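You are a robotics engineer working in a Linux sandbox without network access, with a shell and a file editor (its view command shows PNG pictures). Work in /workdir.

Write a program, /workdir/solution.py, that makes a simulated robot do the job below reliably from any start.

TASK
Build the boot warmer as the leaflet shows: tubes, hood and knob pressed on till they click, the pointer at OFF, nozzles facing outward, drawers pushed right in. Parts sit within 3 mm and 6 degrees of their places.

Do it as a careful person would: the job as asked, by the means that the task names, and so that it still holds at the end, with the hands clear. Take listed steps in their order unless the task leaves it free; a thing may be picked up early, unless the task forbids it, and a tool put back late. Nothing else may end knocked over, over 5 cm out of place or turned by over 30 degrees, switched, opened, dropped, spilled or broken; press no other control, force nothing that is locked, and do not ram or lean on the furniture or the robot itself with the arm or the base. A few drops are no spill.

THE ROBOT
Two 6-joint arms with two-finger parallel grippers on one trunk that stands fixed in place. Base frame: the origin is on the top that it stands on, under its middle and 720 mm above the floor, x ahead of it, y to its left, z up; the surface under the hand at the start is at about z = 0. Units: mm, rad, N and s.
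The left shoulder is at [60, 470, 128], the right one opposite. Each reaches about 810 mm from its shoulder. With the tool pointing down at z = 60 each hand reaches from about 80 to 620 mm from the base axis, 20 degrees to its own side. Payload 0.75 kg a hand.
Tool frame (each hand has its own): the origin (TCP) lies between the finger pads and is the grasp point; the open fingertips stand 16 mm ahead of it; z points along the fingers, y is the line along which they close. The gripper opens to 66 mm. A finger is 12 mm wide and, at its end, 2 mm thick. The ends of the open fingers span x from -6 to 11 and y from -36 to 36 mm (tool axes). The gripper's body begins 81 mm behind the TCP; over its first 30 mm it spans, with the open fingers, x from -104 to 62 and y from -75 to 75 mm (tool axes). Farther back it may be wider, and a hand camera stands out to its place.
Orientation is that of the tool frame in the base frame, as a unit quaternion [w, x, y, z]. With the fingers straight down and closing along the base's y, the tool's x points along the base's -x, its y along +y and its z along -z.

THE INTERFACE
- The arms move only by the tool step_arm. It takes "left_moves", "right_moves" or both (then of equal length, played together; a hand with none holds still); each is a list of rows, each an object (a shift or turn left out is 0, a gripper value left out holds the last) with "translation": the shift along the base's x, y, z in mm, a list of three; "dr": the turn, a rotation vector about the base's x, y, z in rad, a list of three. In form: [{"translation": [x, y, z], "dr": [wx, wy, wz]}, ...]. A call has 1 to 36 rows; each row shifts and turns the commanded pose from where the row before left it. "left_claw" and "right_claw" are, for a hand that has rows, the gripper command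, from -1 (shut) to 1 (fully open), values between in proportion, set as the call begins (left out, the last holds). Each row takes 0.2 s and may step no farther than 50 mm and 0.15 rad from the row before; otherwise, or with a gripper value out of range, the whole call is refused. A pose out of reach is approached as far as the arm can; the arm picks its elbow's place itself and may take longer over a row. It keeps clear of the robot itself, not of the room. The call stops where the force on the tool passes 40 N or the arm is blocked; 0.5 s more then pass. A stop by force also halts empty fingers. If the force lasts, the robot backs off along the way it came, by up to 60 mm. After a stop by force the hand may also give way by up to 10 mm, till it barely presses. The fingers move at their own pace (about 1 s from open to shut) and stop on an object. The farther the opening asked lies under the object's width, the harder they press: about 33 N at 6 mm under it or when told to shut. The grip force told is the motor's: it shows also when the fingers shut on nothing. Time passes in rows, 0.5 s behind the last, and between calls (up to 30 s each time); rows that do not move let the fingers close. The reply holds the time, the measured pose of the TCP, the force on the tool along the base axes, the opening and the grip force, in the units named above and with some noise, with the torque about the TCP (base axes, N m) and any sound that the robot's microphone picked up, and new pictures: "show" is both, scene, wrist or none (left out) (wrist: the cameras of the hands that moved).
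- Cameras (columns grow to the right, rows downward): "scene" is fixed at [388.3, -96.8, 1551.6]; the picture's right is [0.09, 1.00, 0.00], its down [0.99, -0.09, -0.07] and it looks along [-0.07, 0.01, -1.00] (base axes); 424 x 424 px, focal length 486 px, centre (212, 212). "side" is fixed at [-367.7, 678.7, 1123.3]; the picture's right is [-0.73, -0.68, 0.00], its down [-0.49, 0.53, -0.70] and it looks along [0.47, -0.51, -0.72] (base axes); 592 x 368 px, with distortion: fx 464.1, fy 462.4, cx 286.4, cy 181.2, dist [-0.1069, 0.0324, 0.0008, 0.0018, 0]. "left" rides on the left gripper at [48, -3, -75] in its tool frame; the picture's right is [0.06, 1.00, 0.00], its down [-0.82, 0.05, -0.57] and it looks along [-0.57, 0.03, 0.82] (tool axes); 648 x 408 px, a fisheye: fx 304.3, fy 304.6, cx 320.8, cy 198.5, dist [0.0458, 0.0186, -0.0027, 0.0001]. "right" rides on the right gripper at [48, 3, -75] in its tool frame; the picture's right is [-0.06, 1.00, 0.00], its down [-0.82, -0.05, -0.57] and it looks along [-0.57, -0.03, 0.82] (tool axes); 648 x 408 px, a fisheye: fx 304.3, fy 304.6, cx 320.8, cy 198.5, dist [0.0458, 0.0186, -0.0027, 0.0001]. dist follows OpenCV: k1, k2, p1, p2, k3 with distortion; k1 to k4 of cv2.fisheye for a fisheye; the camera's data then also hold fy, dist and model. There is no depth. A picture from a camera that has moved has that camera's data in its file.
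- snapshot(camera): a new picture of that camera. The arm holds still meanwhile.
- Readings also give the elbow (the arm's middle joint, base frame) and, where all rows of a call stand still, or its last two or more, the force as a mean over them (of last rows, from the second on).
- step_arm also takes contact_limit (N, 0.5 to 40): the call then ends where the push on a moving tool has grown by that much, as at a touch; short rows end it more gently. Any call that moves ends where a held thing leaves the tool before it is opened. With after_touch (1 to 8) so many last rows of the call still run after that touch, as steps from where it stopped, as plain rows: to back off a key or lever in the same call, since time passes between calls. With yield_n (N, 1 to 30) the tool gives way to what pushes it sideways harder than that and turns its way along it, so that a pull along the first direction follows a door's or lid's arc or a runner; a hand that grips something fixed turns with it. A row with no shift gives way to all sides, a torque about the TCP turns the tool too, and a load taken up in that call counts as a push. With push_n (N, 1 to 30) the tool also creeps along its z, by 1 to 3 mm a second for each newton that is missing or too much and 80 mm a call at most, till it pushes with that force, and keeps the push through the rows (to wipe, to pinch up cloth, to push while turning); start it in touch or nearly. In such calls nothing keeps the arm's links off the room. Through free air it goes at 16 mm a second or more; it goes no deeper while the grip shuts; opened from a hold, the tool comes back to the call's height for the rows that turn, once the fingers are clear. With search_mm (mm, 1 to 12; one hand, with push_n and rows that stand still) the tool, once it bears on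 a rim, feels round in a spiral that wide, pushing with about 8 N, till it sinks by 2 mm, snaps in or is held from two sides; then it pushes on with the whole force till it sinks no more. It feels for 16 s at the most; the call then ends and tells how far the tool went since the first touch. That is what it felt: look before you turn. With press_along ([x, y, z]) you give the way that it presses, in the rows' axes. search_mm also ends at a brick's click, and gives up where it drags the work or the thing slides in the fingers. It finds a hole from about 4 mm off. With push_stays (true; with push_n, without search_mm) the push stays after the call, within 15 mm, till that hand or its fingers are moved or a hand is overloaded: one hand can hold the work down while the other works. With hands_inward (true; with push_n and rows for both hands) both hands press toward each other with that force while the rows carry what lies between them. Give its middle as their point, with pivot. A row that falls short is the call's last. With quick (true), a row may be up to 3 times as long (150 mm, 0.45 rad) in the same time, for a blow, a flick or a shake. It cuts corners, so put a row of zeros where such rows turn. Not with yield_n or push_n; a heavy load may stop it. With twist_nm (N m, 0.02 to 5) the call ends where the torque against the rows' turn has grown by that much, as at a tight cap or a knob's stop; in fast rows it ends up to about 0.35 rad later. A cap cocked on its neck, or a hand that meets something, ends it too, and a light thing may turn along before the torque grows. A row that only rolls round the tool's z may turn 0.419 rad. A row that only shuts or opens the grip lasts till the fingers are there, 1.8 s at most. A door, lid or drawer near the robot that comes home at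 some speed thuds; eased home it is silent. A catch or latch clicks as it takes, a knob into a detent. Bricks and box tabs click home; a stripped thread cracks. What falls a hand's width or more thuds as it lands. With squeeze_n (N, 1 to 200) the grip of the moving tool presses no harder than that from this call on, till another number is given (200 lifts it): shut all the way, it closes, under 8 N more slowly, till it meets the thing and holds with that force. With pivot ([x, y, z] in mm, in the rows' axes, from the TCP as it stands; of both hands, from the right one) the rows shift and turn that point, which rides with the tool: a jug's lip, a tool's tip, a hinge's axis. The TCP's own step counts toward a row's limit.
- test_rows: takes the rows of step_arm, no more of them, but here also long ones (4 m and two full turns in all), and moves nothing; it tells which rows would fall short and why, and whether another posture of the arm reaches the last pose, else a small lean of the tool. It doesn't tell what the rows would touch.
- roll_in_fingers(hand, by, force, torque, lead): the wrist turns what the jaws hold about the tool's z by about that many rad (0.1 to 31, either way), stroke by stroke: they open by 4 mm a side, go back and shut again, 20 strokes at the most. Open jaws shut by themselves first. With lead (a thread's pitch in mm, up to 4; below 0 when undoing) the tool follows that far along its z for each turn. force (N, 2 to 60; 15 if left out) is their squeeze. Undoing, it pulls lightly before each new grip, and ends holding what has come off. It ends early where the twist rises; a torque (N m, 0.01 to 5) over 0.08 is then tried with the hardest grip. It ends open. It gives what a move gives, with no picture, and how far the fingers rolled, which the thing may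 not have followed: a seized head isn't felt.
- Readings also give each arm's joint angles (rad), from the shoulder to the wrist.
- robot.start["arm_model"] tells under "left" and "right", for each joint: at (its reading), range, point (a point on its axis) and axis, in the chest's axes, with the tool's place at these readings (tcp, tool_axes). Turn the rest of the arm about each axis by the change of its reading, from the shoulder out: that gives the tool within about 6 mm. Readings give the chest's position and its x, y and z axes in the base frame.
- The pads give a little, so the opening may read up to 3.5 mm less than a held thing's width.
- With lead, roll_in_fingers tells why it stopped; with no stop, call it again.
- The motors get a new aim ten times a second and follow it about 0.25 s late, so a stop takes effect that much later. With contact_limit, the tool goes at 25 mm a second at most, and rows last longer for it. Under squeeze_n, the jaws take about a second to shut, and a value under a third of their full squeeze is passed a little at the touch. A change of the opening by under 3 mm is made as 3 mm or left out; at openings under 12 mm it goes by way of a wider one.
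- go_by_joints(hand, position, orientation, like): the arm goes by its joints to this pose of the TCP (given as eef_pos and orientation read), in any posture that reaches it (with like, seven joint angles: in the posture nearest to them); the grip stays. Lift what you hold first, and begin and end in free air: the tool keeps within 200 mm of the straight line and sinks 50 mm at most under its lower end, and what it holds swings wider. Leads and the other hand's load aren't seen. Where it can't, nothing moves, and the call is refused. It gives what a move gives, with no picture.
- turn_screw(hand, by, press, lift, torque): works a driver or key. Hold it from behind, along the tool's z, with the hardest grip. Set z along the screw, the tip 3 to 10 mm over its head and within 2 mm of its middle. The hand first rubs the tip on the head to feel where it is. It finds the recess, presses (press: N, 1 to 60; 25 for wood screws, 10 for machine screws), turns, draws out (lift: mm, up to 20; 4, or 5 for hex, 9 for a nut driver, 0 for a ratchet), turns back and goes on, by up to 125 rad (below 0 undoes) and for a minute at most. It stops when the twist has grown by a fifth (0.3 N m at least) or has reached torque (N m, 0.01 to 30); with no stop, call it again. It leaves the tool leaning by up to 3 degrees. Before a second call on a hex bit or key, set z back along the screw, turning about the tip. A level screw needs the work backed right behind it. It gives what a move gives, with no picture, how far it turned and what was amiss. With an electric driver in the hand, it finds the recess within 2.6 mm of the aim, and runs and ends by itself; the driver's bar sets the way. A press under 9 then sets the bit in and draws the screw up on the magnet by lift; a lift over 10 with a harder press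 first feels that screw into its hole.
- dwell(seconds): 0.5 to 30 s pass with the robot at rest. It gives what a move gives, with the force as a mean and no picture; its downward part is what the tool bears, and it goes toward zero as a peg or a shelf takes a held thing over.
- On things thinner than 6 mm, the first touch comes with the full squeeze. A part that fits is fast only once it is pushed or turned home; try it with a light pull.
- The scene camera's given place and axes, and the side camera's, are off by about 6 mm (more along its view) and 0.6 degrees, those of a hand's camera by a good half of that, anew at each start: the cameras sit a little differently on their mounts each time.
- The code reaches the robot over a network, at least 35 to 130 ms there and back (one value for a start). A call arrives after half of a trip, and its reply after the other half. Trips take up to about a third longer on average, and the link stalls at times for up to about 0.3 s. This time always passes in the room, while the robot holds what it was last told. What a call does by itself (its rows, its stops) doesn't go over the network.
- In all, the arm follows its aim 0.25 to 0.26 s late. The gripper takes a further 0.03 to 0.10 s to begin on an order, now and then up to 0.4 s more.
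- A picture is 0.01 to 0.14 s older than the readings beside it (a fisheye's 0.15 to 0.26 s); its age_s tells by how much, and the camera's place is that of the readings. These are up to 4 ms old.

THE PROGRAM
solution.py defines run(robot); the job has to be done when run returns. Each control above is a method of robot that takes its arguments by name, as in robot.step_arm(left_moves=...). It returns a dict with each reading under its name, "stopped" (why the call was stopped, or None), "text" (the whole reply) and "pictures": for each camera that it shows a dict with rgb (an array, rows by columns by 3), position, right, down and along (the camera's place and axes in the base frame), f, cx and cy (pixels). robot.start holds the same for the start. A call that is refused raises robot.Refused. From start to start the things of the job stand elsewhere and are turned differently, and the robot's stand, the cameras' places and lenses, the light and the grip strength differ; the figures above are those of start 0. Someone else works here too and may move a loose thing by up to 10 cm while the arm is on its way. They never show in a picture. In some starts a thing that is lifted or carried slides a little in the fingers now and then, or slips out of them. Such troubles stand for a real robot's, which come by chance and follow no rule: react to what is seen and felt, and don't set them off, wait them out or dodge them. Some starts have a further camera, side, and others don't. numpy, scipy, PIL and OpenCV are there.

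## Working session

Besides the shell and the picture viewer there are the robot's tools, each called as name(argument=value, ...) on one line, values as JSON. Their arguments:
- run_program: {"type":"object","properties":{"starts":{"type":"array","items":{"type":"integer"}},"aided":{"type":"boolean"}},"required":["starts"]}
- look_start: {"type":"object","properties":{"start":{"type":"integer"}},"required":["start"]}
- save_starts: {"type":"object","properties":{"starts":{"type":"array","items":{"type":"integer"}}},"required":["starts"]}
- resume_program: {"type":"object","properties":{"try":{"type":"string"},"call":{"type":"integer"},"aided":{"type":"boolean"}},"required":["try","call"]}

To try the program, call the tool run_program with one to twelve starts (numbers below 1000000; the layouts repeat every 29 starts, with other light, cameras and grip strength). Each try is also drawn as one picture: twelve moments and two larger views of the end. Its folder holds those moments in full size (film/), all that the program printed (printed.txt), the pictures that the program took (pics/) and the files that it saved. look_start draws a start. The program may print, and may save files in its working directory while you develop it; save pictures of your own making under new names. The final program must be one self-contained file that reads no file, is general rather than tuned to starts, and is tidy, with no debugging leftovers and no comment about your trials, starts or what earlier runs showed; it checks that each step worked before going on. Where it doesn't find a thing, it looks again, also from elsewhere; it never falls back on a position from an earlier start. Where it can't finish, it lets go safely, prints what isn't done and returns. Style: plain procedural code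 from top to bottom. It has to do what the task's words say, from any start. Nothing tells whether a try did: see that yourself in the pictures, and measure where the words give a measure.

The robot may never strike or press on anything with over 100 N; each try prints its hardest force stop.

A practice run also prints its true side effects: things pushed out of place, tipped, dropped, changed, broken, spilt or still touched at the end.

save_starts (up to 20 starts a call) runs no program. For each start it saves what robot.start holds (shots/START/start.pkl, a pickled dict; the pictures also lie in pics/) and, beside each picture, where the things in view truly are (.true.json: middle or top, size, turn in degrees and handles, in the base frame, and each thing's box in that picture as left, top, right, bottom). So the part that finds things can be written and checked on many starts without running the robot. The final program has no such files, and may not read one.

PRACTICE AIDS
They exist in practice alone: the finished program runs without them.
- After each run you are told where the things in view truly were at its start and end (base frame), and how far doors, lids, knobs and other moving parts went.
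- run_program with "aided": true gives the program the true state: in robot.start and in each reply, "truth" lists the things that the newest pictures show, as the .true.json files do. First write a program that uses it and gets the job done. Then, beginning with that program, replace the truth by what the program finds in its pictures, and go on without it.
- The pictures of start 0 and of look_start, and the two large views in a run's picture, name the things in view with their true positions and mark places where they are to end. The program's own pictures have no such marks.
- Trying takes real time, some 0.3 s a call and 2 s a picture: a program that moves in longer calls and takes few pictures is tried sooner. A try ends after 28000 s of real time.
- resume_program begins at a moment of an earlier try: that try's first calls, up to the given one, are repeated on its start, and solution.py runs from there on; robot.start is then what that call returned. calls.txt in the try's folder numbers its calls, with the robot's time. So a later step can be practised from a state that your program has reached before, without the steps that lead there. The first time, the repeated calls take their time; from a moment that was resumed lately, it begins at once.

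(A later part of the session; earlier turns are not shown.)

```bash
cd /workdir; cat src/90_main.py; cat src/80_handle.py
```

```text
# ---------------------------------------------------------------- the job

def is_sound(seat, allowed):
    return seat.misfit <= allowed and seat.fast == seat.clicks


def pull_through(work, leg):
    """Recovers from a failed leg; returns whether the hand has got free."""
    for _ in range(3):
        with suppress(Trouble):
            recover(work, leg)
        if not leg.arm.held:
            return True
    return False


def fill(work, seats):
    """Does one step of the leaflet. A part that sits badly is set right on its seat or, if it sits loosely, put in anew."""
    kind, patience = seats[0].kind, 10 + 5 * len(seats)
    while patience > 0:
        patience -= 1
        crooked = next((seat for seat in seats if seat.part and not is_sound(seat, 0.7) and seat.mended < 3), None)
        if crooked:
            note("   crooked", kind.name, crooked.misfit, crooked.fast, "MEND")  #D
            crooked.mended += 1
            if kind in (CARTRIDGE, NOZZLE):
                crooked.part.seat, crooked.part, crooked = None, None, None
        free = [seat for seat in seats if not seat.part]
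        parts = [part for part in work.parts if part.kind is kind and not part.seat]
        leg = None
        try:
            if crooked:
                leg = regrip(work, crooked)
            elif not free:
                return
            elif parts:
                leg = choose(work, parts, free)
            else:
                patience -= 4
                search_bench(work, [kind])
                continue
            note("== #%d t=%.0f" % (work.robot.n, work.robot.last["time"]), leg.part.kind.name, leg.arm.hand, "cost %.1f" % leg.cost, "grip", leg.grip, "from", apply(leg.part.T, leg.part.kind.middle), "to", "MEND" if crooked else "seat" if leg.end.place.seat else "holder" if leg.end.place.holder else "flat", leg.end.place.T[:3, 3])  #D
            checkpoint(work)  #D
            carry(work, leg)
        except Trouble as trouble:
            print(f"{(leg.part.kind if leg else kind).name}: {trouble}; trying again")
            note("!! TROUBLE #%d" % work.robot.n, trouble)  #D
            if leg and not pull_through(work, leg):
                break
            if parts and not (leg or crooked):
                patience -= 3
                with suppress(Trouble):
                    review(work, around(parts[0].T[:3, 3], 150), 7)
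                for part in parts:
                    vary_holds(work, part)
    raise Trouble(f"the {kind.name} could not be fitted")


def wind_up(work):
    """Lets go of what is held, draws the arms back and tells what is not done."""
    for arm in work.arms.values():
        with suppress(Trouble):
            if is_holding(arm):
                set_down(work, arm)
            arm.held = None
            if work.mast is not None:
                park(work, arm)
    for seat in work.seats:
        if not (seat.part and is_sound(seat, 1)):
            print(f"not done: a {seat.kind.name} is {'not quite home' if seat.part else 'not fitted'}")


def run(robot):
    robot = Logged(robot)  #D
    steps = leaflet_steps()
    work = Record(robot=robot, arms={}, parts=[], seats=[seat for seats in steps for seat in seats], failures=[],
                  board=np.eye(4), base=np.eye(4), mast=None, unseen_height=TALLEST, dice=np.random.default_rng(0))
    robot.work = work  #D
    try:
        restore(work) or (set_up(work), take_stock(work))  #D
        #F set_up(work)
        #F take_stock(work)
        for seats in steps:
            fill(work, seats)
        note("== #%d inspect" % work.robot.n)  #D
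        checkpoint(work)  #D
        inspect(work, [seat for seat in work.seats if seat.kind in (DRAWER, KNOB, NOZZLE)])
        for seats in steps:
            fill(work, seats)
    except (Trouble, ArithmeticError, ValueError) as trouble:
        print(trouble)
        note("!! GAVE UP", traceback.format_exc())  #D
    except Exception:  #D
        note("!! CRASH", traceback.format_exc())  #D
    wind_up(work)
    finish(work)  #D


# ---------------------------------------------------------------- handling the parts

SLIPS = [pose([x, 0, z], turn * Y) for x, z, turn in grid(np.arange(-8, 9, 4), np.arange(-15, 11, 5), np.arange(-2, 3) * 0.22)]
PECKS = sorted(grid(*[1.5 * np.arange(-2, 3)] * 2), key=lambda offset: norm(offset * [1, 1.1]))[:21]
ENTERED = {HOOD: 2.8, LONG_TUBE: 8, SHORT_TUBE: 8}  # a part this near its place has passed the rim


def is_holding(arm):
    return arm.held is not None and arm.opening > 0.6 * arm.held.width


def held_pose(arm):
    return tool_pose(arm) @ arm.held.in_hand


def sight_held(work, arm, view):
    """Measures how the held part lies in the fingers; if it fits worse than before, tries the ways it may have slipped."""
    def apart(a, b):
        return norm(apply(a, part.kind.hull) - apply(b, part.kind.hull)).mean()

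    def from_pose(start, reaches, spacing=3):
        found = fit(part.kind.model, start, [view], [0.02, 0.04, 0.02, 1, 0.6, 1], reaches, pinch, spacing=spacing)
        found.gain -= 0.005 * (found.length + 200) * apart(found.T, T)
        return found

    def refined(slipped):
        starts = []
        for tried in sorted((from_pose(start, (16, 10, 5), 9) for start in slipped), key=lambda tried: -tried.gain):
            if len(starts) < 8 and all(apart(tried.T, start) > 1.2 for start in starts):
                starts.append(tried.T)
        return [from_pose(start, fine) for start in starts]

    if not is_holding(arm):
        raise Trouble("it has slipped out")
    part, pinch, fine = arm.held, view.tool @ pose(PINCH), (5, 3.5, 2.5, 2)
    T = view.tool @ part.in_hand
    found = likeliest([from_pose(T, fine), from_pose(T, (14, 9, *fine))], 0.02)
    if not 0 < 0.9 * part.met_in_hand < found.met or norm(found.moved * [30, 30, 30, 1, 1, 1]) > 1.5:
        centred = pose(-PINCH - Y * apply(part.in_hand, part.pinched)[1]) @ part.in_hand
        found = likeliest([found, *refined(pinch @ slip @ centred for slip in SLIPS)], 0.03)
        if found.met < 0.55:
            tilt = 0.1 if part.kind is NOZZLE else 0.03
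            jolts = work.dice.normal(0, [tilt, 0.08, tilt, 2, 1, 2], (40, 6))
            found = likeliest([found, *refined(pinch @ twist(jolt) @ invert(pinch) @ found.T for jolt in jolts)], 0.03)
    if part.kind is KNOB and found.T[2, 2] > 0.9:
        aimed = aim_pointer(found.T, [view])
        found = likeliest([from_pose(aimed, fine), found], 0.02) if aimed[2, 2] > 0.9 else found
    note("   held", "%.2f" % found.met, int(found.gain), six(pose(-PINCH) @ invert(view.tool) @ found.T @ invert(part.in_hand) @ pose(PINCH)), "open", arm.opening, off(part.kind, found.T))  #D
    keep(view, part.kind, found.T)  #D
    if found.met > max(0.25, 0.65 * part.met_in_hand):
        part.in_hand, part.met_in_hand = invert(view.tool) @ found.T, found.met
    part.T = view.tool @ part.in_hand


def sight_support(work, views, place):
    """Measures the base or the board where a berth lies on it; returns the berth's pose as these views see it."""
    on_base = place.seat or place.T[2, 3] > BASE_TOP - 10
    if not (on_base or place.holder):
        return place.T
    local = invert(work.base if on_base else work.board) @ place.T
    seen = (sight_base if on_base else sight_board)(work, views, place.T[:3, 3])
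    if seen is None:
        raise Trouble("its place is not where it was")
    place.T = (work.base if on_base else work.board) @ local
    return seen @ local


def is_between_pads(part):
    """Whether both pads reach well over the faces that they are to pinch."""
    x, y, z = apply(part.in_hand, part.kind.points).T
    covered = (np.abs(x - PINCH[0]) < 4) & (z < 4)
    return all((covered & (np.abs(y - side * part.width / 2) < 3)).any() for side in (1, -1))


def take(work, leg):
    """Grips a part; returns False, with the hand still open, if it lies elsewhere than the plan had it."""
    arm, part, views = leg.arm, leg.part, []
    park(work, work.arms[OTHER[arm.hand]])
    tool, part.T = leg.start.tool, part.T @ leg.start.turn
    for back in (60, 30):
        if views:
            glide(work, arm, tool @ pose(-45 * Z))
            reply = glide(work, arm, tool @ pose(-back * Z), picture=True)
        else:
            reply = travel(work, arm, solve(arm, tool @ pose(-back * Z)), leg.start.opening, picture=True)
        views.append(look(arm, reply))
        found = measure_again(work, part, views)
        if len(views) > 1:
            alone = measure_again(work, part, views[1:])
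            found = alone if alone.met > found.met + 0.12 or alone.met < 0.15 else found
        note("   seen %.2f" % found.met, six(pose(-apply(part.T, part.kind.middle)) @ found.T @ invert(part.T) @ pose(apply(part.T, part.kind.middle))), off(part.kind, found.T))  #D
        keep(views[-1], part.kind, found.T)  #D
        tool = found.T @ part.holds.grips[leg.grip]
        change = untwist(invert(leg.start.tool) @ tool)
        elsewhere = norm(change[3:]) > 7 or norm(change[:3]) > 0.2
        if found.met < (CLEAR_FIT if elsewhere else 0.3):
            raise Trouble("it is not where it was")
        part.T = found.T
        if elsewhere:
            return False
    settle(work, arm, tool @ pose(-12 * Z), PINCH, (1.5, 1.5, 2), 3)
    with suppress(Trouble):
        settle(work, arm, tool, PINCH, (1.2, 1.2, 1.2), 4)
    if norm(arm.force) > 10:
        ease(work, arm)
    part.in_hand, part.met_in_hand = invert(tool_pose(arm)) @ part.T, 0
    part.width, part.pinched = part.holds.widths[leg.grip], apply(part.holds.grips[leg.grip], PINCH)
    if norm(tool_pose(arm)[:3, 3] - tool[:3, 3]) > 4 and not is_between_pads(part):
        raise Trouble("the fingers do not get round it")
    note("   at", six(invert(tool) @ tool_pose(arm)), arm.force)  #D
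    step(work, arm, [{}] * 7, 0)
    note("   shut", arm.opening, part.width, arm.force)  #D
    if abs(arm.opening + 1 - part.width) > 4.5:
        raise Trouble("the grip is wrong")
    arm.held = part
    return True


def lift(work, arm):
    """Raises the held part, at first in short steps that end if it sticks."""
    tool = tool_pose(arm)
    for height in (6, 12, 20):
        glide(work, arm, pose(height * Z) @ tool, 0.2)
        if arm.force[2] < -16:
            raise Trouble("it is stuck")
    sight_held(work, arm, look(arm, glide(work, arm, pose(LIFT) @ tool, picture=True)))


def distance_to(arm, T, outward):
    """How far the held part still has to go to the pose T."""
    point = apply(invert(arm.held.in_hand), PINCH)
    return (apply(tool_pose(arm), PINCH) - apply(T, point)) @ outward


def feed(work, arm, T, outward):
    """Moves the held part on toward the pose T, and a little beyond, in short steps until it bears on something."""
    aim, free, upright = distance_to(arm, T, outward), min(arm.force @ outward, 2), outward[2] > 0.5
    while aim > -9:
        aim -= 3 if not upright and (aim < 9 or aim > 60) else 5
        glide(work, arm, pose(aim * outward) @ T @ invert(arm.held.in_hand), 0.2, touching=True)
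        lag = distance_to(arm, T, outward) - aim
        note("      feed %.1f lag %.1f" % (aim, lag), (held_pose(arm) - T)[:3, 3], arm.force)  #D
        if lag > (11 if upright else 7) or (arm.force @ outward - free > 6 and lag > 1):
            break


def feel_way_in(work, arm, T, tip):
    """Rubs the held part round on the rim that it bears on; if it sinks in, rights it and moves it on."""
    before = apply(held_pose(arm), tip)
    with suppress(Trouble):
        step(work, arm, [{}], push_n=9, search_mm=3.5, press_along=[0, 0, -1])
    after = apply(held_pose(arm), tip)
    ease(work, arm)
    note("      felt", after - before, (held_pose(arm) - T)[:3, 3], six(held_pose(arm) @ invert(T))[:3])  #D
    if after[2] < before[2] - 1:
        T = pose((apply(held_pose(arm), tip) - apply(T, tip)) * [1, 1, 0]) @ T
        glide(work, arm, pose(distance_to(arm, T, Z) * Z) @ T @ invert(arm.held.in_hand), 0.1, touching=True)
        feed(work, arm, T, Z)


def push_home(work, arm, T, place, tip):
    """Pushes the held part into a berth from its mouth; returns whether it has got there."""
    def is_home(within):
        return place.seat.fast if clicks else distance_to(arm, T, outward) < within

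    outward, clicks = unit(place.out), place.seat and place.seat.clicks
    upright, entered = outward[2] > 0.5, ENTERED.get(arm.held.kind, norm(place.out) - 4)
    feed(work, arm, T, outward)
    if not (place.seat or place.holder):
        ease(work, arm)
        return True
    if upright and not is_home(0) and distance_to(arm, T, outward) > entered:
        feel_way_in(work, arm, T, tip)
    for force in (12, 18, 24, 29, 33) if clicks else (12, 14, 16) if upright else (7, 8, 8):
        left = distance_to(arm, T, outward)
        if is_home(1.5) or left < -6 or (force > 12 and left > entered + 1):
            break
        give(work, arm, arm.force - force * outward)
        note("      press", force, (held_pose(arm) - T)[:3, 3], arm.force, six(held_pose(arm) @ invert(T))[:3])  #D
        if not is_home(0) and 4 < distance_to(arm, T, outward) < left - 1.5:
            feed(work, arm, T, outward)
    ease(work, arm)
    note("      eased", (held_pose(arm) - T)[:3, 3], arm.force, (10 * arm.torque).round())  #D
    return is_home(4.5)


def draw_back(work, arm, T, place):
    """Takes the held part out of a berth that it has entered; returns False if it sits fast."""
    outward = unit(place.out)
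    for aim in np.arange(distance_to(arm, T, outward) + 5, norm(place.out) + 6, 5):
        glide(work, arm, pose(aim * outward) @ T @ invert(arm.held.in_hand), 0.2, touching=True)
        if arm.force @ outward < -10 - 6 * outward[2]:
            feed(work, arm, T, outward)
            ease(work, arm)
            return False
    return True


def lowest_point(kind, T, outward):
    heights = apply(T, kind.hull) @ outward
    return kind.hull[heights < heights.min() + 1.5].mean(0)


def check_room(work, arm, T, place):
    """Makes sure that the hand can still bring the part to the pose T as it now holds it."""
    qs = solve(arm, np.array([T, pose(place.out) @ T]) @ invert(arm.held.in_hand))
    fixed, loose, _ = gaps(work, arm, qs, arm.opening, part_cloud(work, [arm.held]))
    if not within_limits(qs) or min(fixed.min(), loose.min()) < -3:
        raise Trouble("it has slipped too far in the fingers")


def put(work, arm, place, turn):
    """Brings the held part to a berth; where it strikes the rim, it tries again a little to one side."""
    part, outward, views = arm.held, unit(place.out), []
    across, tip = frame(np.zeros(3), outward, X)[:3, :2], lowest_point(part.kind, place.T @ turn, outward)
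    upright = outward[2] > 0.5
    reply = travel(work, arm, solve(arm, pose(place.way + 55 * Z * (not upright)) @ place.T @ turn @ invert(part.in_hand)), picture=True)
    for attempt, offset in enumerate([np.zeros(2), *PECKS[:5 if upright else None]]):
        views.append(look(arm, reply))
        sight_held(work, arm, views[-1])
        T = pose(across @ offset / (1 + upright)) @ sight_support(work, views[:1] + views[1:][-1:], place) @ turn
        check_room(work, arm, T, place)
        mouth = pose(place.out + 5 * outward) @ T @ invert(part.in_hand)
        if attempt:
            settle(work, arm, mouth, apply(part.in_hand, tip), 0.5 + 1.5 * np.abs(outward))
            note("   mouth", offset, apply(held_pose(arm), tip) - apply(T, tip), arm.force)  #D
            if push_home(work, arm, T, place, tip) or not draw_back(work, arm, T, place):
                return
        elif not upright:
            glide(work, arm, pose(17 * outward) @ mouth)
        reply = glide(work, arm, pose(4 * outward) @ mouth, picture=True)
    raise Trouble("it does not go in")


def straighten(work, arm, place, turn):
    """Turns and pushes the held part, which sits badly on its seat, into place."""
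    part, outward = arm.held, unit(place.out)
    view = look(arm, glide(work, arm, tool_pose(arm), picture=True))
    sight_held(work, arm, view)
    T = sight_support(work, [view], place) @ turn
    for _ in range(3):
        glide(work, arm, pose(distance_to(arm, T, outward) * outward) @ T @ invert(part.in_hand), 0.2)
    push_home(work, arm, T, place, lowest_point(part.kind, T, outward))


def let_go(work, arm, opening):
    """Opens the fingers and draws them back; returns the pictures taken on the way."""
    if is_holding(arm):
        arm.held.T = held_pose(arm)
    arm.held, tool = None, tool_pose(arm)
    step(work, arm, [{}] * 5, opening)
    glide(work, arm, tool @ pose(-12 * Z), 0.2)
    return [look(arm, glide(work, arm, tool @ pose(-back * Z), picture=True)) for back in (30, 60)]


def check_seat(work, seat, views):
    """Notes how far the part on a seat is off, in shares of what is allowed; returns False if it is not seen there."""
    part, base = seat.part, sight_base(work, views, apply(work.base, seat.T[:3, 3]))
    found = measure_again(work, part, views)
    off_seat = untwist(invert((work.base if base is None else base) @ seat.T) @ found.T)
    note("   placed", part.kind.name, "%.2f" % found.met, off_seat * [57.3, 57.3, 57.3, 1, 1, 1], off(part.kind, found.T))  #D
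    keep(views[-1], part.kind, found.T)  #D
    if base is None or found.met < 0.4 or norm(off_seat[3:]) > 14:
        return False
    part.T = work.base @ invert(base) @ found.T
    out = 0 if seat.clicks else off_seat[3:] @ seat.T[:3, :3].T @ unit(seat.out)
    seat.misfit = max(out / 3, abs(off_seat[2]) / (6 * DEG) * (part.kind in (KNOB, NOZZLE)))
    return True


def inspect(work, seats):
    """Looks at the parts on these seats, each from its own side; one that is not there counts as lost."""
    for arm in work.arms.values():
        mine = [seat for seat in seats if seat.part and (seat.T[1, 3] >= 0) == (arm.hand == "left")]
        for count in (4, 6):
            if mine:
                spots = np.array([apply(work.base @ seat.T, seat.kind.middle) + seat.out / 2 for seat in mine])
                views = list(tour(work, arm, spots, count, (170, 260)))
                mine = [seat for seat in mine if views and not check_seat(work, seat, views)]
        for seat in [seat for seat in mine if not seat.fast]:
            work.parts.remove(seat.part)
            seat.part = None


def deliver(work, arm, end):
    """Puts the held part at the end of a leg, lets go and checks where it is."""
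    part, seat = arm.held, end.place.seat
    (straighten if part.seat else put)(work, arm, end.place, end.turn)
    if seat:
        part.seat, seat.part, seat.misfit = seat, part, 0
    views = let_go(work, arm, end.opening)
    if not seat:
        found = measure_again(work, part, views)
        note("   left %.2f" % found.met, off(part.kind, found.T))  #D
        part.T = found.T
        if found.met < 0.4:
            review(work, around(part.T[:3, 3], 130), 6)
    elif seat.kind not in (HOOD, *TUBES) and (not check_seat(work, seat, views) or seat.misfit > 0.6):
        inspect(work, [seat])


def carry(work, leg):
    """Carries out one leg of a plan."""
    if take(work, leg):
        if not leg.part.seat:
            lift(work, leg.arm)
        deliver(work, leg.arm, leg.end)


def set_down(work, arm):
    """Puts the held part into a holder or on a flat place; failing that, lowers it where it is."""
    part = arm.held
    for _ in range(3):
        end = way_out(work, arm) if is_holding(arm) else None
        if end:
            try:
                deliver(work, arm, end)
            except Trouble:
                work.failures.append((arm.hand, apply(end.place.T, part.kind.middle), end.tool))
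                ease(work, arm)
    if is_holding(arm):
        T = held_pose(arm)
        feed(work, arm, pose(-apply(T, part.kind.hull)[:, 2].min() * Z) @ T, Z)
        ease(work, arm)
        let_go(work, arm, min(part.width + 14, 66))


def recover(work, leg):
    """Gets the hand free after a leg has failed, and looks where the parts now are."""
    arm, part, seat = leg.arm, leg.part, leg.end.place.seat
    end = leg.end if arm.held else leg.start
    if arm.held and seat and seat.fast:
        part.seat, seat.part = seat, part
    work.failures.append((arm.hand, apply(end.place.T, part.kind.middle), end.tool))
    if not arm.held:
        vary_holds(work, part)
    ease(work, arm)
    place = apply(held_pose(arm) if arm.held else part.T, part.kind.middle)
    if is_holding(arm) and not part.seat and norm(tool_pose(arm)[:3, 3] - leg.start.tool[:3, 3]) > 15:
        set_down(work, arm)
    if arm.held and not is_holding(arm) and not part.seat:
        place = tool_pose(arm)[:3, 3]
        work.parts.remove(part)
    if min(norm((tool_pose(arm) - end.tool)[:3, 3]) for end in (leg.start, leg.end)) < 45:
        let_go(work, arm, end.opening)
    elif arm.held:
        arm.held = None
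        step(work, arm, [{}] * 5, 66)
    if part.seat:
        inspect(work, [part.seat])
    elif part.kind in review(work, around(place, 150), 7):
        search_bench(work, [part.kind])
```

```bash
cd /workdir; grep -n "^==\|!!\|trying\|END\|search\|review" runs/030_start111/out.txt | cut -c1-220 | head -80; cat src/70_plan.py
```

```text
2:== #381 t=902 long tube left cost 3.4 grip 105 from [ -7.1 439.2  23.4] to seat [42.8 94.6 79. ]
23:== #415 t=964 long tube right cost 16.4 grip 136 from [  95.3 -598.7   17.8] to seat [ 42.6 -95.6  79. ]
26:!! TROUBLE #426 the fingers do not get round it
31:!! TROUBLE #438 there is no way to move the long tube
35:!! TROUBLE #445 there is no way to move the long tube
40:!! TROUBLE #452 there is no way to move the long tube
44:== #459 t=1098 long tube right cost 23.4 grip 156 from [  95.  -600.7   16.7] to holder [ 105.2 -385.1   27. ]
62:== #497 t=1181 long tube right cost 0.5 grip 51 from [ 104.4 -383.3   86.2] to seat [ 42.6 -95.6  79. ]
83:== #533 t=1233 short tube left cost 0.6 grip 55 from [-48.8 440.6  22.2] to seat [-43.3  94.7  79. ]
104:== #567 t=1283 short tube right cost 1.1 grip 60 from [ -53.5 -451.7   22.9] to seat [-42.8 -95.3  79. ]
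125:== #603 t=1341 nozzle left cost 0.0 grip 4 from [ 94.4 294.4  48.9] to seat [-43.2  94.7 159.7]
144:== #631 t=1387 nozzle right cost 3.2 grip 622 from [ 100.2 -162.5   24.2] to seat [-43.3 -95.2 159.7]
163:== #658 t=1440 nozzle right cost 3.5 grip 56 from [ 138.8 -329.3   20.7] to seat [ 42.5  95.  219.7]
184:== #690 t=1499 nozzle left cost 22.7 grip 499 from [ 96.7 160.5  26.8] to holder [ 42.1 -95.4 219.7]
187:!! TROUBLE #696 something is in the way
191:== #711 t=1566 nozzle left cost 13.4 grip 1195 from [100.8 158.9  27.2] to flat [-174.9  187.4   23.9]
203:== #735 t=1623 nozzle right cost 3.4 grip 724 from [-189.   162.5   22. ] to seat [ 45.6 -96.7 219.7]
224:== #771 inspect
239:END #784 t=1760 cpu=155 mem=311 []


# ---------------------------------------------------------------- planning

LIFT, HOVER, CLEARING = 45 * Z, 22, 3.5


def berth(T, out, leaving=False, seat=None, holder=False):
    """A pose that a part leaves or reaches by the shift out: where it lies, a seat on the base, a holder or a flat place."""
    return Record(T=T, out=out, way=out + HOVER * unit(out) * (not leaving), leaving=leaving, seat=seat, holder=holder)


def in_the_way(part, place, cloud):
    """The loose parts that lie on a part as it leaves a berth, or too near its way as it arrives."""
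    points = apply(place.T, part.kind.few) + np.multiply.outer([0, 0.15, 0.3, 0.5, 0.75, 1], place.way)[:, None]
    distances, numbers = nearest(cloud, points, 7)
    if place.leaving:
        numbers *= ((points - cloud.tree.data[numbers]) * cloud.normals[numbers]).sum(-1) < -0.8 * np.maximum(distances, 3.5)
    owners = cloud.owners[numbers[numbers > 0]]
    return {other for other in set(owners) if not other.seat and (owners == other).sum() > 3 * place.leaving}


def stance(work, arm, part, place, cloud, pinned, wanted):
    """The ways of an arm to hold a part at a berth; their costs are too low until check_stance has seen them."""
    tools, blockers = place.T @ part.kind.alike[:, None] @ part.holds.grips, in_the_way(part, place, cloud)
    able = (tools[..., 2, 2] < 0.2) & wanted & (part.holds.firm if place.seat else True)
    corners = apply(tools[able], BODY_CORNERS).astype(np.float32)
    clear = np.minimum(support_gap(work, corners), room_gap(work, corners)).min(1, initial=99) > 8
    able[able] = clear
    some, qs, plain = tools[able], np.zeros((5, *able.shape, 6)), np.full(able.shape, np.inf)
    reached = solve(arm, np.array([some, some @ pose(-30 * Z), some @ pose(-60 * Z), pose(place.way / 2) @ some, pose(place.way) @ some]))
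    cost = strain(reached).max(0) + 0.3 * (1 + some[:, 2, 2]) + CLEARING * len(blockers)
    cost[np.abs(reached - reached[0]).max((0, 2)) > 0.8] = np.inf
    if not blockers.isdisjoint(pinned):
        cost += 3 * CLEARING if place.leaving else np.inf
    for hand, middle, tool in work.failures:
        if hand == arm.hand and norm(middle - apply(place.T, part.kind.middle)) < 25:
            cost += 2.5 * ramp(norm((some - tool)[:, :3, :3].reshape(-1, 9)), 1.0, 0.3)
    qs[:, able], plain[able] = reached, cost
    cost = plain.copy()
    cost[able] += CLEARING * nearest(cloud, corners[clear], 5)[1].any(1) * (not blockers)
    return Record(arm=arm, place=place, tools=tools, qs=qs, plain=plain, cost=cost, blockers=blockers - set(pinned), checked={})


def check_stance(work, spot, turn, grip, width, cloud, pinned):
    """Finds how tight one way of holding is, which parts stand in its way, and the fingers' best opening for it."""
    def tightness(qs, opening):
        fixed, loose, owners = gaps(work, spot.arm, qs, opening, cloud)
        guard, blockers = guard_gap(qs, opening).min(), set(spot.blockers)
        if fixed.min() < -2.5 or guard < -14:
            return Record(cost=np.inf, blockers=blockers, opening=opening)
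        cost = 1.8 * ramp(fixed.min(), 7, -1) ** 3 + 8 * ramp(guard, 6, -14) + (8 - 2 * fixed.min()) * (fixed.min() < 0)
        cost += 2 * ramp(backdrop_gap(apply(spot.tools[turn, grip], hand_points(opening))).min(), 3, -14)
        for other in set(owners[loose < 9]) - blockers:
            room = np.where(owners == other, loose, 100)
            price = 1.5 * ramp(room.min(), 9, 1) ** 3 + 0.2 * (room < 2).sum(1).max()
            if room[:, len(FINGER_POINTS):].min() < 0 or (other.seat and room.min() < 1.3) or price > 8:
                price = np.inf
            if price > CLEARING and not other.seat and other not in pinned:
                price = CLEARING
                blockers.add(other)
            cost += price
        return Record(cost=cost, blockers=blockers, opening=opening)

    qs = spot.qs[:, turn, grip]
    found = carrying = tightness(qs[[0, 3, 4]], width)
    if carrying.cost < np.inf:
        found = tightness(qs[:3], min(width + 22, 66))
        for more, price in ((14, 0.3), (9, 0.9)):
            if found.cost > price and width + more < 65:
                narrow = tightness(qs[:3], width + more)
                narrow.cost += price
                found = min(found, narrow, key=lambda found: found.cost)
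        found.blockers |= carrying.blockers
    spot.cost[turn, grip] = spot.plain[turn, grip] + max(carrying.cost, found.cost)
    spot.checked[turn, grip] = found


def cheapest(work, options, clouds, pinned, limit):
    """The first leg of the cheapest option under the limit; an option is a price, a part and a pair of stances for each leg."""
    def best_grip(part, leg):
        total = part.holds.costs + leg[0].cost.min(0) + leg[1].cost.min(0)
        return total.argmin(), total.min()

    bounds = np.zeros(len(options))
    while options and bounds.min() < limit:
        chosen = bounds.argmin()
        price, part, legs = options[chosen]
        picks = [best_grip(part, leg) for leg in legs]
        total = price + sum(cost for _, cost in picks)
        if total > bounds[chosen]:
            bounds[chosen] = total
            continue
        ways = [(spot, spot.cost[:, grip].argmin(), grip) for leg, (grip, _) in zip(legs, picks) for spot in leg]
        unchecked = [way for way in ways if way[1:] not in way[0].checked]
        if not unchecked:
            start, end = (Record(place=spot.place, turn=part.kind.alike[turn], tool=spot.tools[turn, grip],
                                 **vars(spot.checked[turn, grip])) for spot, turn, grip in ways[:2])
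            return Record(cost=total, part=part, arm=ways[0][0].arm, grip=ways[0][2], start=start, end=end)
        spot, turn, grip = unchecked[0]
        check_stance(work, spot, turn, grip, part.holds.widths[grip], clouds[part], pinned)
    return None


def holder_berths(work, kind):
    """Poses in which a part can stand in a free holder; a nozzle can also stand in a built tube."""
    places = np.vstack([TUBE_HOLDERS, NOZZLE_HOLDERS]) if kind is NOZZLE else TUBE_HOLDERS if kind in TUBES else []
    mouths = [work.board @ pose([*at, HOLDER_TOP]) for at in places]
    if kind is NOZZLE and all(seat.part for seat in work.seats if seat.kind in TUBES):
        mouths += [work.base @ seat.T for seat in work.seats if seat.kind is NOZZLE]
    return [berth(mouth @ turn, SPIGOT * Z, holder=True) for mouth in mouths for turn in (SPINS[::2] if kind is NOZZLE else SPINS[:1])
            if all(norm(part.T[:3, 3] - mouth[:3, 3]) > 8 for part in work.parts)]


def flat_berths(work, part, cloud, keep_free):
    """Poses in which a part can rest, turned any way, at a few roomy places on the board or the table."""
    reach = np.ptp(part.kind.hull, axis=0).max() / 2 + 3
    spots = grid(np.arange(-260, 101, 12), np.arange(-520, 521, 12), [25.0])
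    fixture = apply(work.board, FIXTURE_POINTS[FIXTURE_POINTS[:, 2] > 15])
    room = cKDTree(np.vstack([fixture, cloud.tree.data[::5], keep_free])[:, :2]).query(spots[:, :2])[0]
    room = np.minimum(room, room_gap(work, spots) - 20) - reach
    over_edge = (np.abs(apply(invert(work.board), spots)[:, :2]) - [145, 420]).max(1)
    found, ups = [], part.kind.stands if part.T[2, 2] > -0.7 else part.kind.rests
    for arm in work.arms.values():
        score = np.minimum(room, 45) - 0.15 * np.abs(norm(spots[:, :2] - arm.stand[:2, 3]) - 350) - 0.03 * norm(spots - part.T[:3, 3])
        score[(room < 6) | (np.abs(over_edge) < reach)] = -np.inf
        for _ in range(2):
            best = score.argmax()
            if score[best] > -np.inf:
                at = pose([*spots[best, :2], BOARD_TOP * (over_edge[best] < 0)])
                found += [berth(at @ turn @ resting(part.kind, up), 0.1 * Z) for up in ups for turn in SPINS[::2]]
            score[norm(spots - spots[best]) < 120] = -np.inf
    return found


def vary_holds(work, part):
    """Adds holds to the usual ones that lie a little askew, and so may get a part out of a tight place."""
    usual = part.kind.holds
    tools = part.T @ part.kind.alike[:, None] @ usual.grips
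    corners = apply(tools, BODY_CORNERS)
    others = nearest(part_cloud(work, [part]), corners, 20)[0]
    room = np.minimum.reduce([support_gap(work, corners), room_gap(work, corners), others]).min(-1)
    reached = np.any([strain(solve(arm, tools)) < np.inf for arm in work.arms.values()], 0)
    promise = (ramp(room, -25, 8) ** 2 * (0.1 + reached) * (tools[..., 2, 2] < 0.2)).max(0) + 1e-6
    askew = [Record(T=hold.T @ pose(PINCH) @ twist(work.dice.uniform(-1, 1, 6) * [0.09, 0.14, 0.12, 2, 0, 2]) @ pose(-PINCH),
                    width=hold.width, firm=False, cost=hold.cost + 1)
             for hold in work.dice.choice(usual.rows, 1000 // len(part.kind.alike), p=promise / promise.sum())]
    part.holds = hold_table(usual.rows + [hold for hold in askew if is_clear(part.kind.skin, hold.T, hold.width)])


def seat_berth(work, seat):
    return berth(work.base @ seat.T, work.base[:3, :3] @ seat.out, seat=seat)


def regrip(work, seat):
    """The leg that grips a part where it sits on its seat, to set it right."""
    part, goal, cloud = seat.part, seat_berth(work, seat), part_cloud(work, [seat.part])
    places = [berth(T, 0.1 * Z, leaving=True) for T in (part.T, goal.T)]
    options = [(0, part, [[stance(work, arm, part, place, cloud, work.parts, part.holds.firm) for place in places]])
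               for arm in work.arms.values()]
    leg = cheapest(work, options, {part: cloud}, work.parts, 30)
    if not leg:
        raise NoWay("there is no way to grip it on its seat")
    held = part.T @ leg.start.turn
    leg.end.place, leg.end.turn = goal, max(part.kind.alike, key=lambda turn: np.trace((invert(goal.T @ turn) @ held)[:3, :3]))
    return leg


def way_out(work, arm):
    """The end of a leg that takes the held part, as it lies in the fingers, to a holder or a flat place; or None."""
    part, cloud = arm.held, part_cloud(work, [arm.held])
    held = Record(kind=part.kind, holds=hold_table([Record(T=invert(part.in_hand), width=part.width, firm=False, cost=0)]))
    places = holder_berths(work, part.kind) + flat_berths(work, part, cloud, np.zeros((1, 3)))
    spots = [stance(work, arm, held, place, cloud, work.parts, True) for place in places if norm(place.T[:2, 3] - arm.stand[:2, 3]) < 720]
    leg = cheapest(work, [(1 - spot.place.T[2, 2], held, [(spot, spot)]) for spot in spots], {held: cloud}, work.parts, 30)
    return leg and leg.end


def choose(work, parts, seats, pinned=(), needed=()):
    """The next leg on the cheapest way of one of the parts to one of the seats.

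    If other parts stand in that way, it is the leg that clears one of them away; pinned parts have to stay.
    A part that is being cleared away goes to a holder or a flat place, away from the needed points.
    """
    def stances(part, places, partners=None):
        made = []
        for arm in work.arms.values():
            wanted = np.any([spot.cost.min(0) < np.inf for spot in partners if spot.arm is arm], 0) if partners else True
            made += [stance(work, arm, part, place, clouds[part], pinned, wanted) for place in places
                     if np.any(wanted) and norm(place.T[:2, 3] - arm.stand[:2, 3]) < 720]
        return [spot for spot in made if spot.cost.min() < np.inf]

    def legs(starts, ends):
        return [(a, b) for a in starts for b in ends if a.arm is b.arm]

    lanes = [apply(work.base @ pose(share * seat.out) @ seat.T, DRAWER.few) for seat in work.seats for share in (0.5, 1.3, 2)
             if seat.kind is DRAWER and not seat.part and parts[0].kind is not DRAWER]
    keep_free = cKDTree(np.vstack([np.zeros(3), *needed, *lanes]))
    clouds = {part: part_cloud(work, [part]) for part in parts}
    starts = {part: stances(part, [berth(part.T, LIFT, leaving=True)]) for part in parts}
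    goals = [seat_berth(work, seat) for seat in seats]
    ends = {part: stances(part, [goal for goal in goals if goal.seat.kind is part.kind]) for part in parts}
    options = [(leg[1].place.seat.price, part, [leg]) for part in parts for leg in legs(starts[part], ends[part]) if not needed]
    best = cheapest(work, options, clouds, pinned, 30)
    for price, flat in ((2.0, False), (4.0 if parts[0].kind in (NOZZLE, *TUBES) else 2.0, True)):
        if best and best.cost < price + 1.2:
            break
        options = []
        for part in [part for part in parts if starts[part]]:
            for place in flat_berths(work, part, clouds[part], keep_free.data) if flat else holder_berths(work, part.kind):
                if keep_free.query(apply(place.T, part.kind.few))[0].min() > 12:
                    stops = stances(part, [place], starts[part] + ends[part])
                    for first in legs(starts[part], stops):
                        options.append((price + 9 + work.dice.random() - place.T[2, 2], part, [first]))
                        options += [(price + last[1].place.seat.price, part, [first, last]) for last in legs(stops, ends[part])]
        best = cheapest(work, options, clouds, pinned, best.cost if best else 30) or best
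    if not best:
        raise NoWay(f"there is no way to move the {parts[0].kind.name}")
    blockers = best.start.blockers | best.end.blockers
    if not blockers:
        return best
    hand = np.vstack([hand_points(60)[::8], BODY_POINTS[::3], apply(invert(best.part.holds.grips[best.grip]), best.part.kind.few)])
    swept = [apply(pose(share * end.place.way) @ end.tool, hand) for end in (best.start, best.end) for share in (0, 1)]
    highest = max(blockers, key=lambda other: apply(other.T, other.kind.middle)[2])
    try:
        return choose(work, [highest], [seat for seat in work.seats if not seat.part], [*pinned, best.part], [*needed, *swept])
    except NoWay:
        return choose(work, parts, seats, [*pinned, highest], needed)
```

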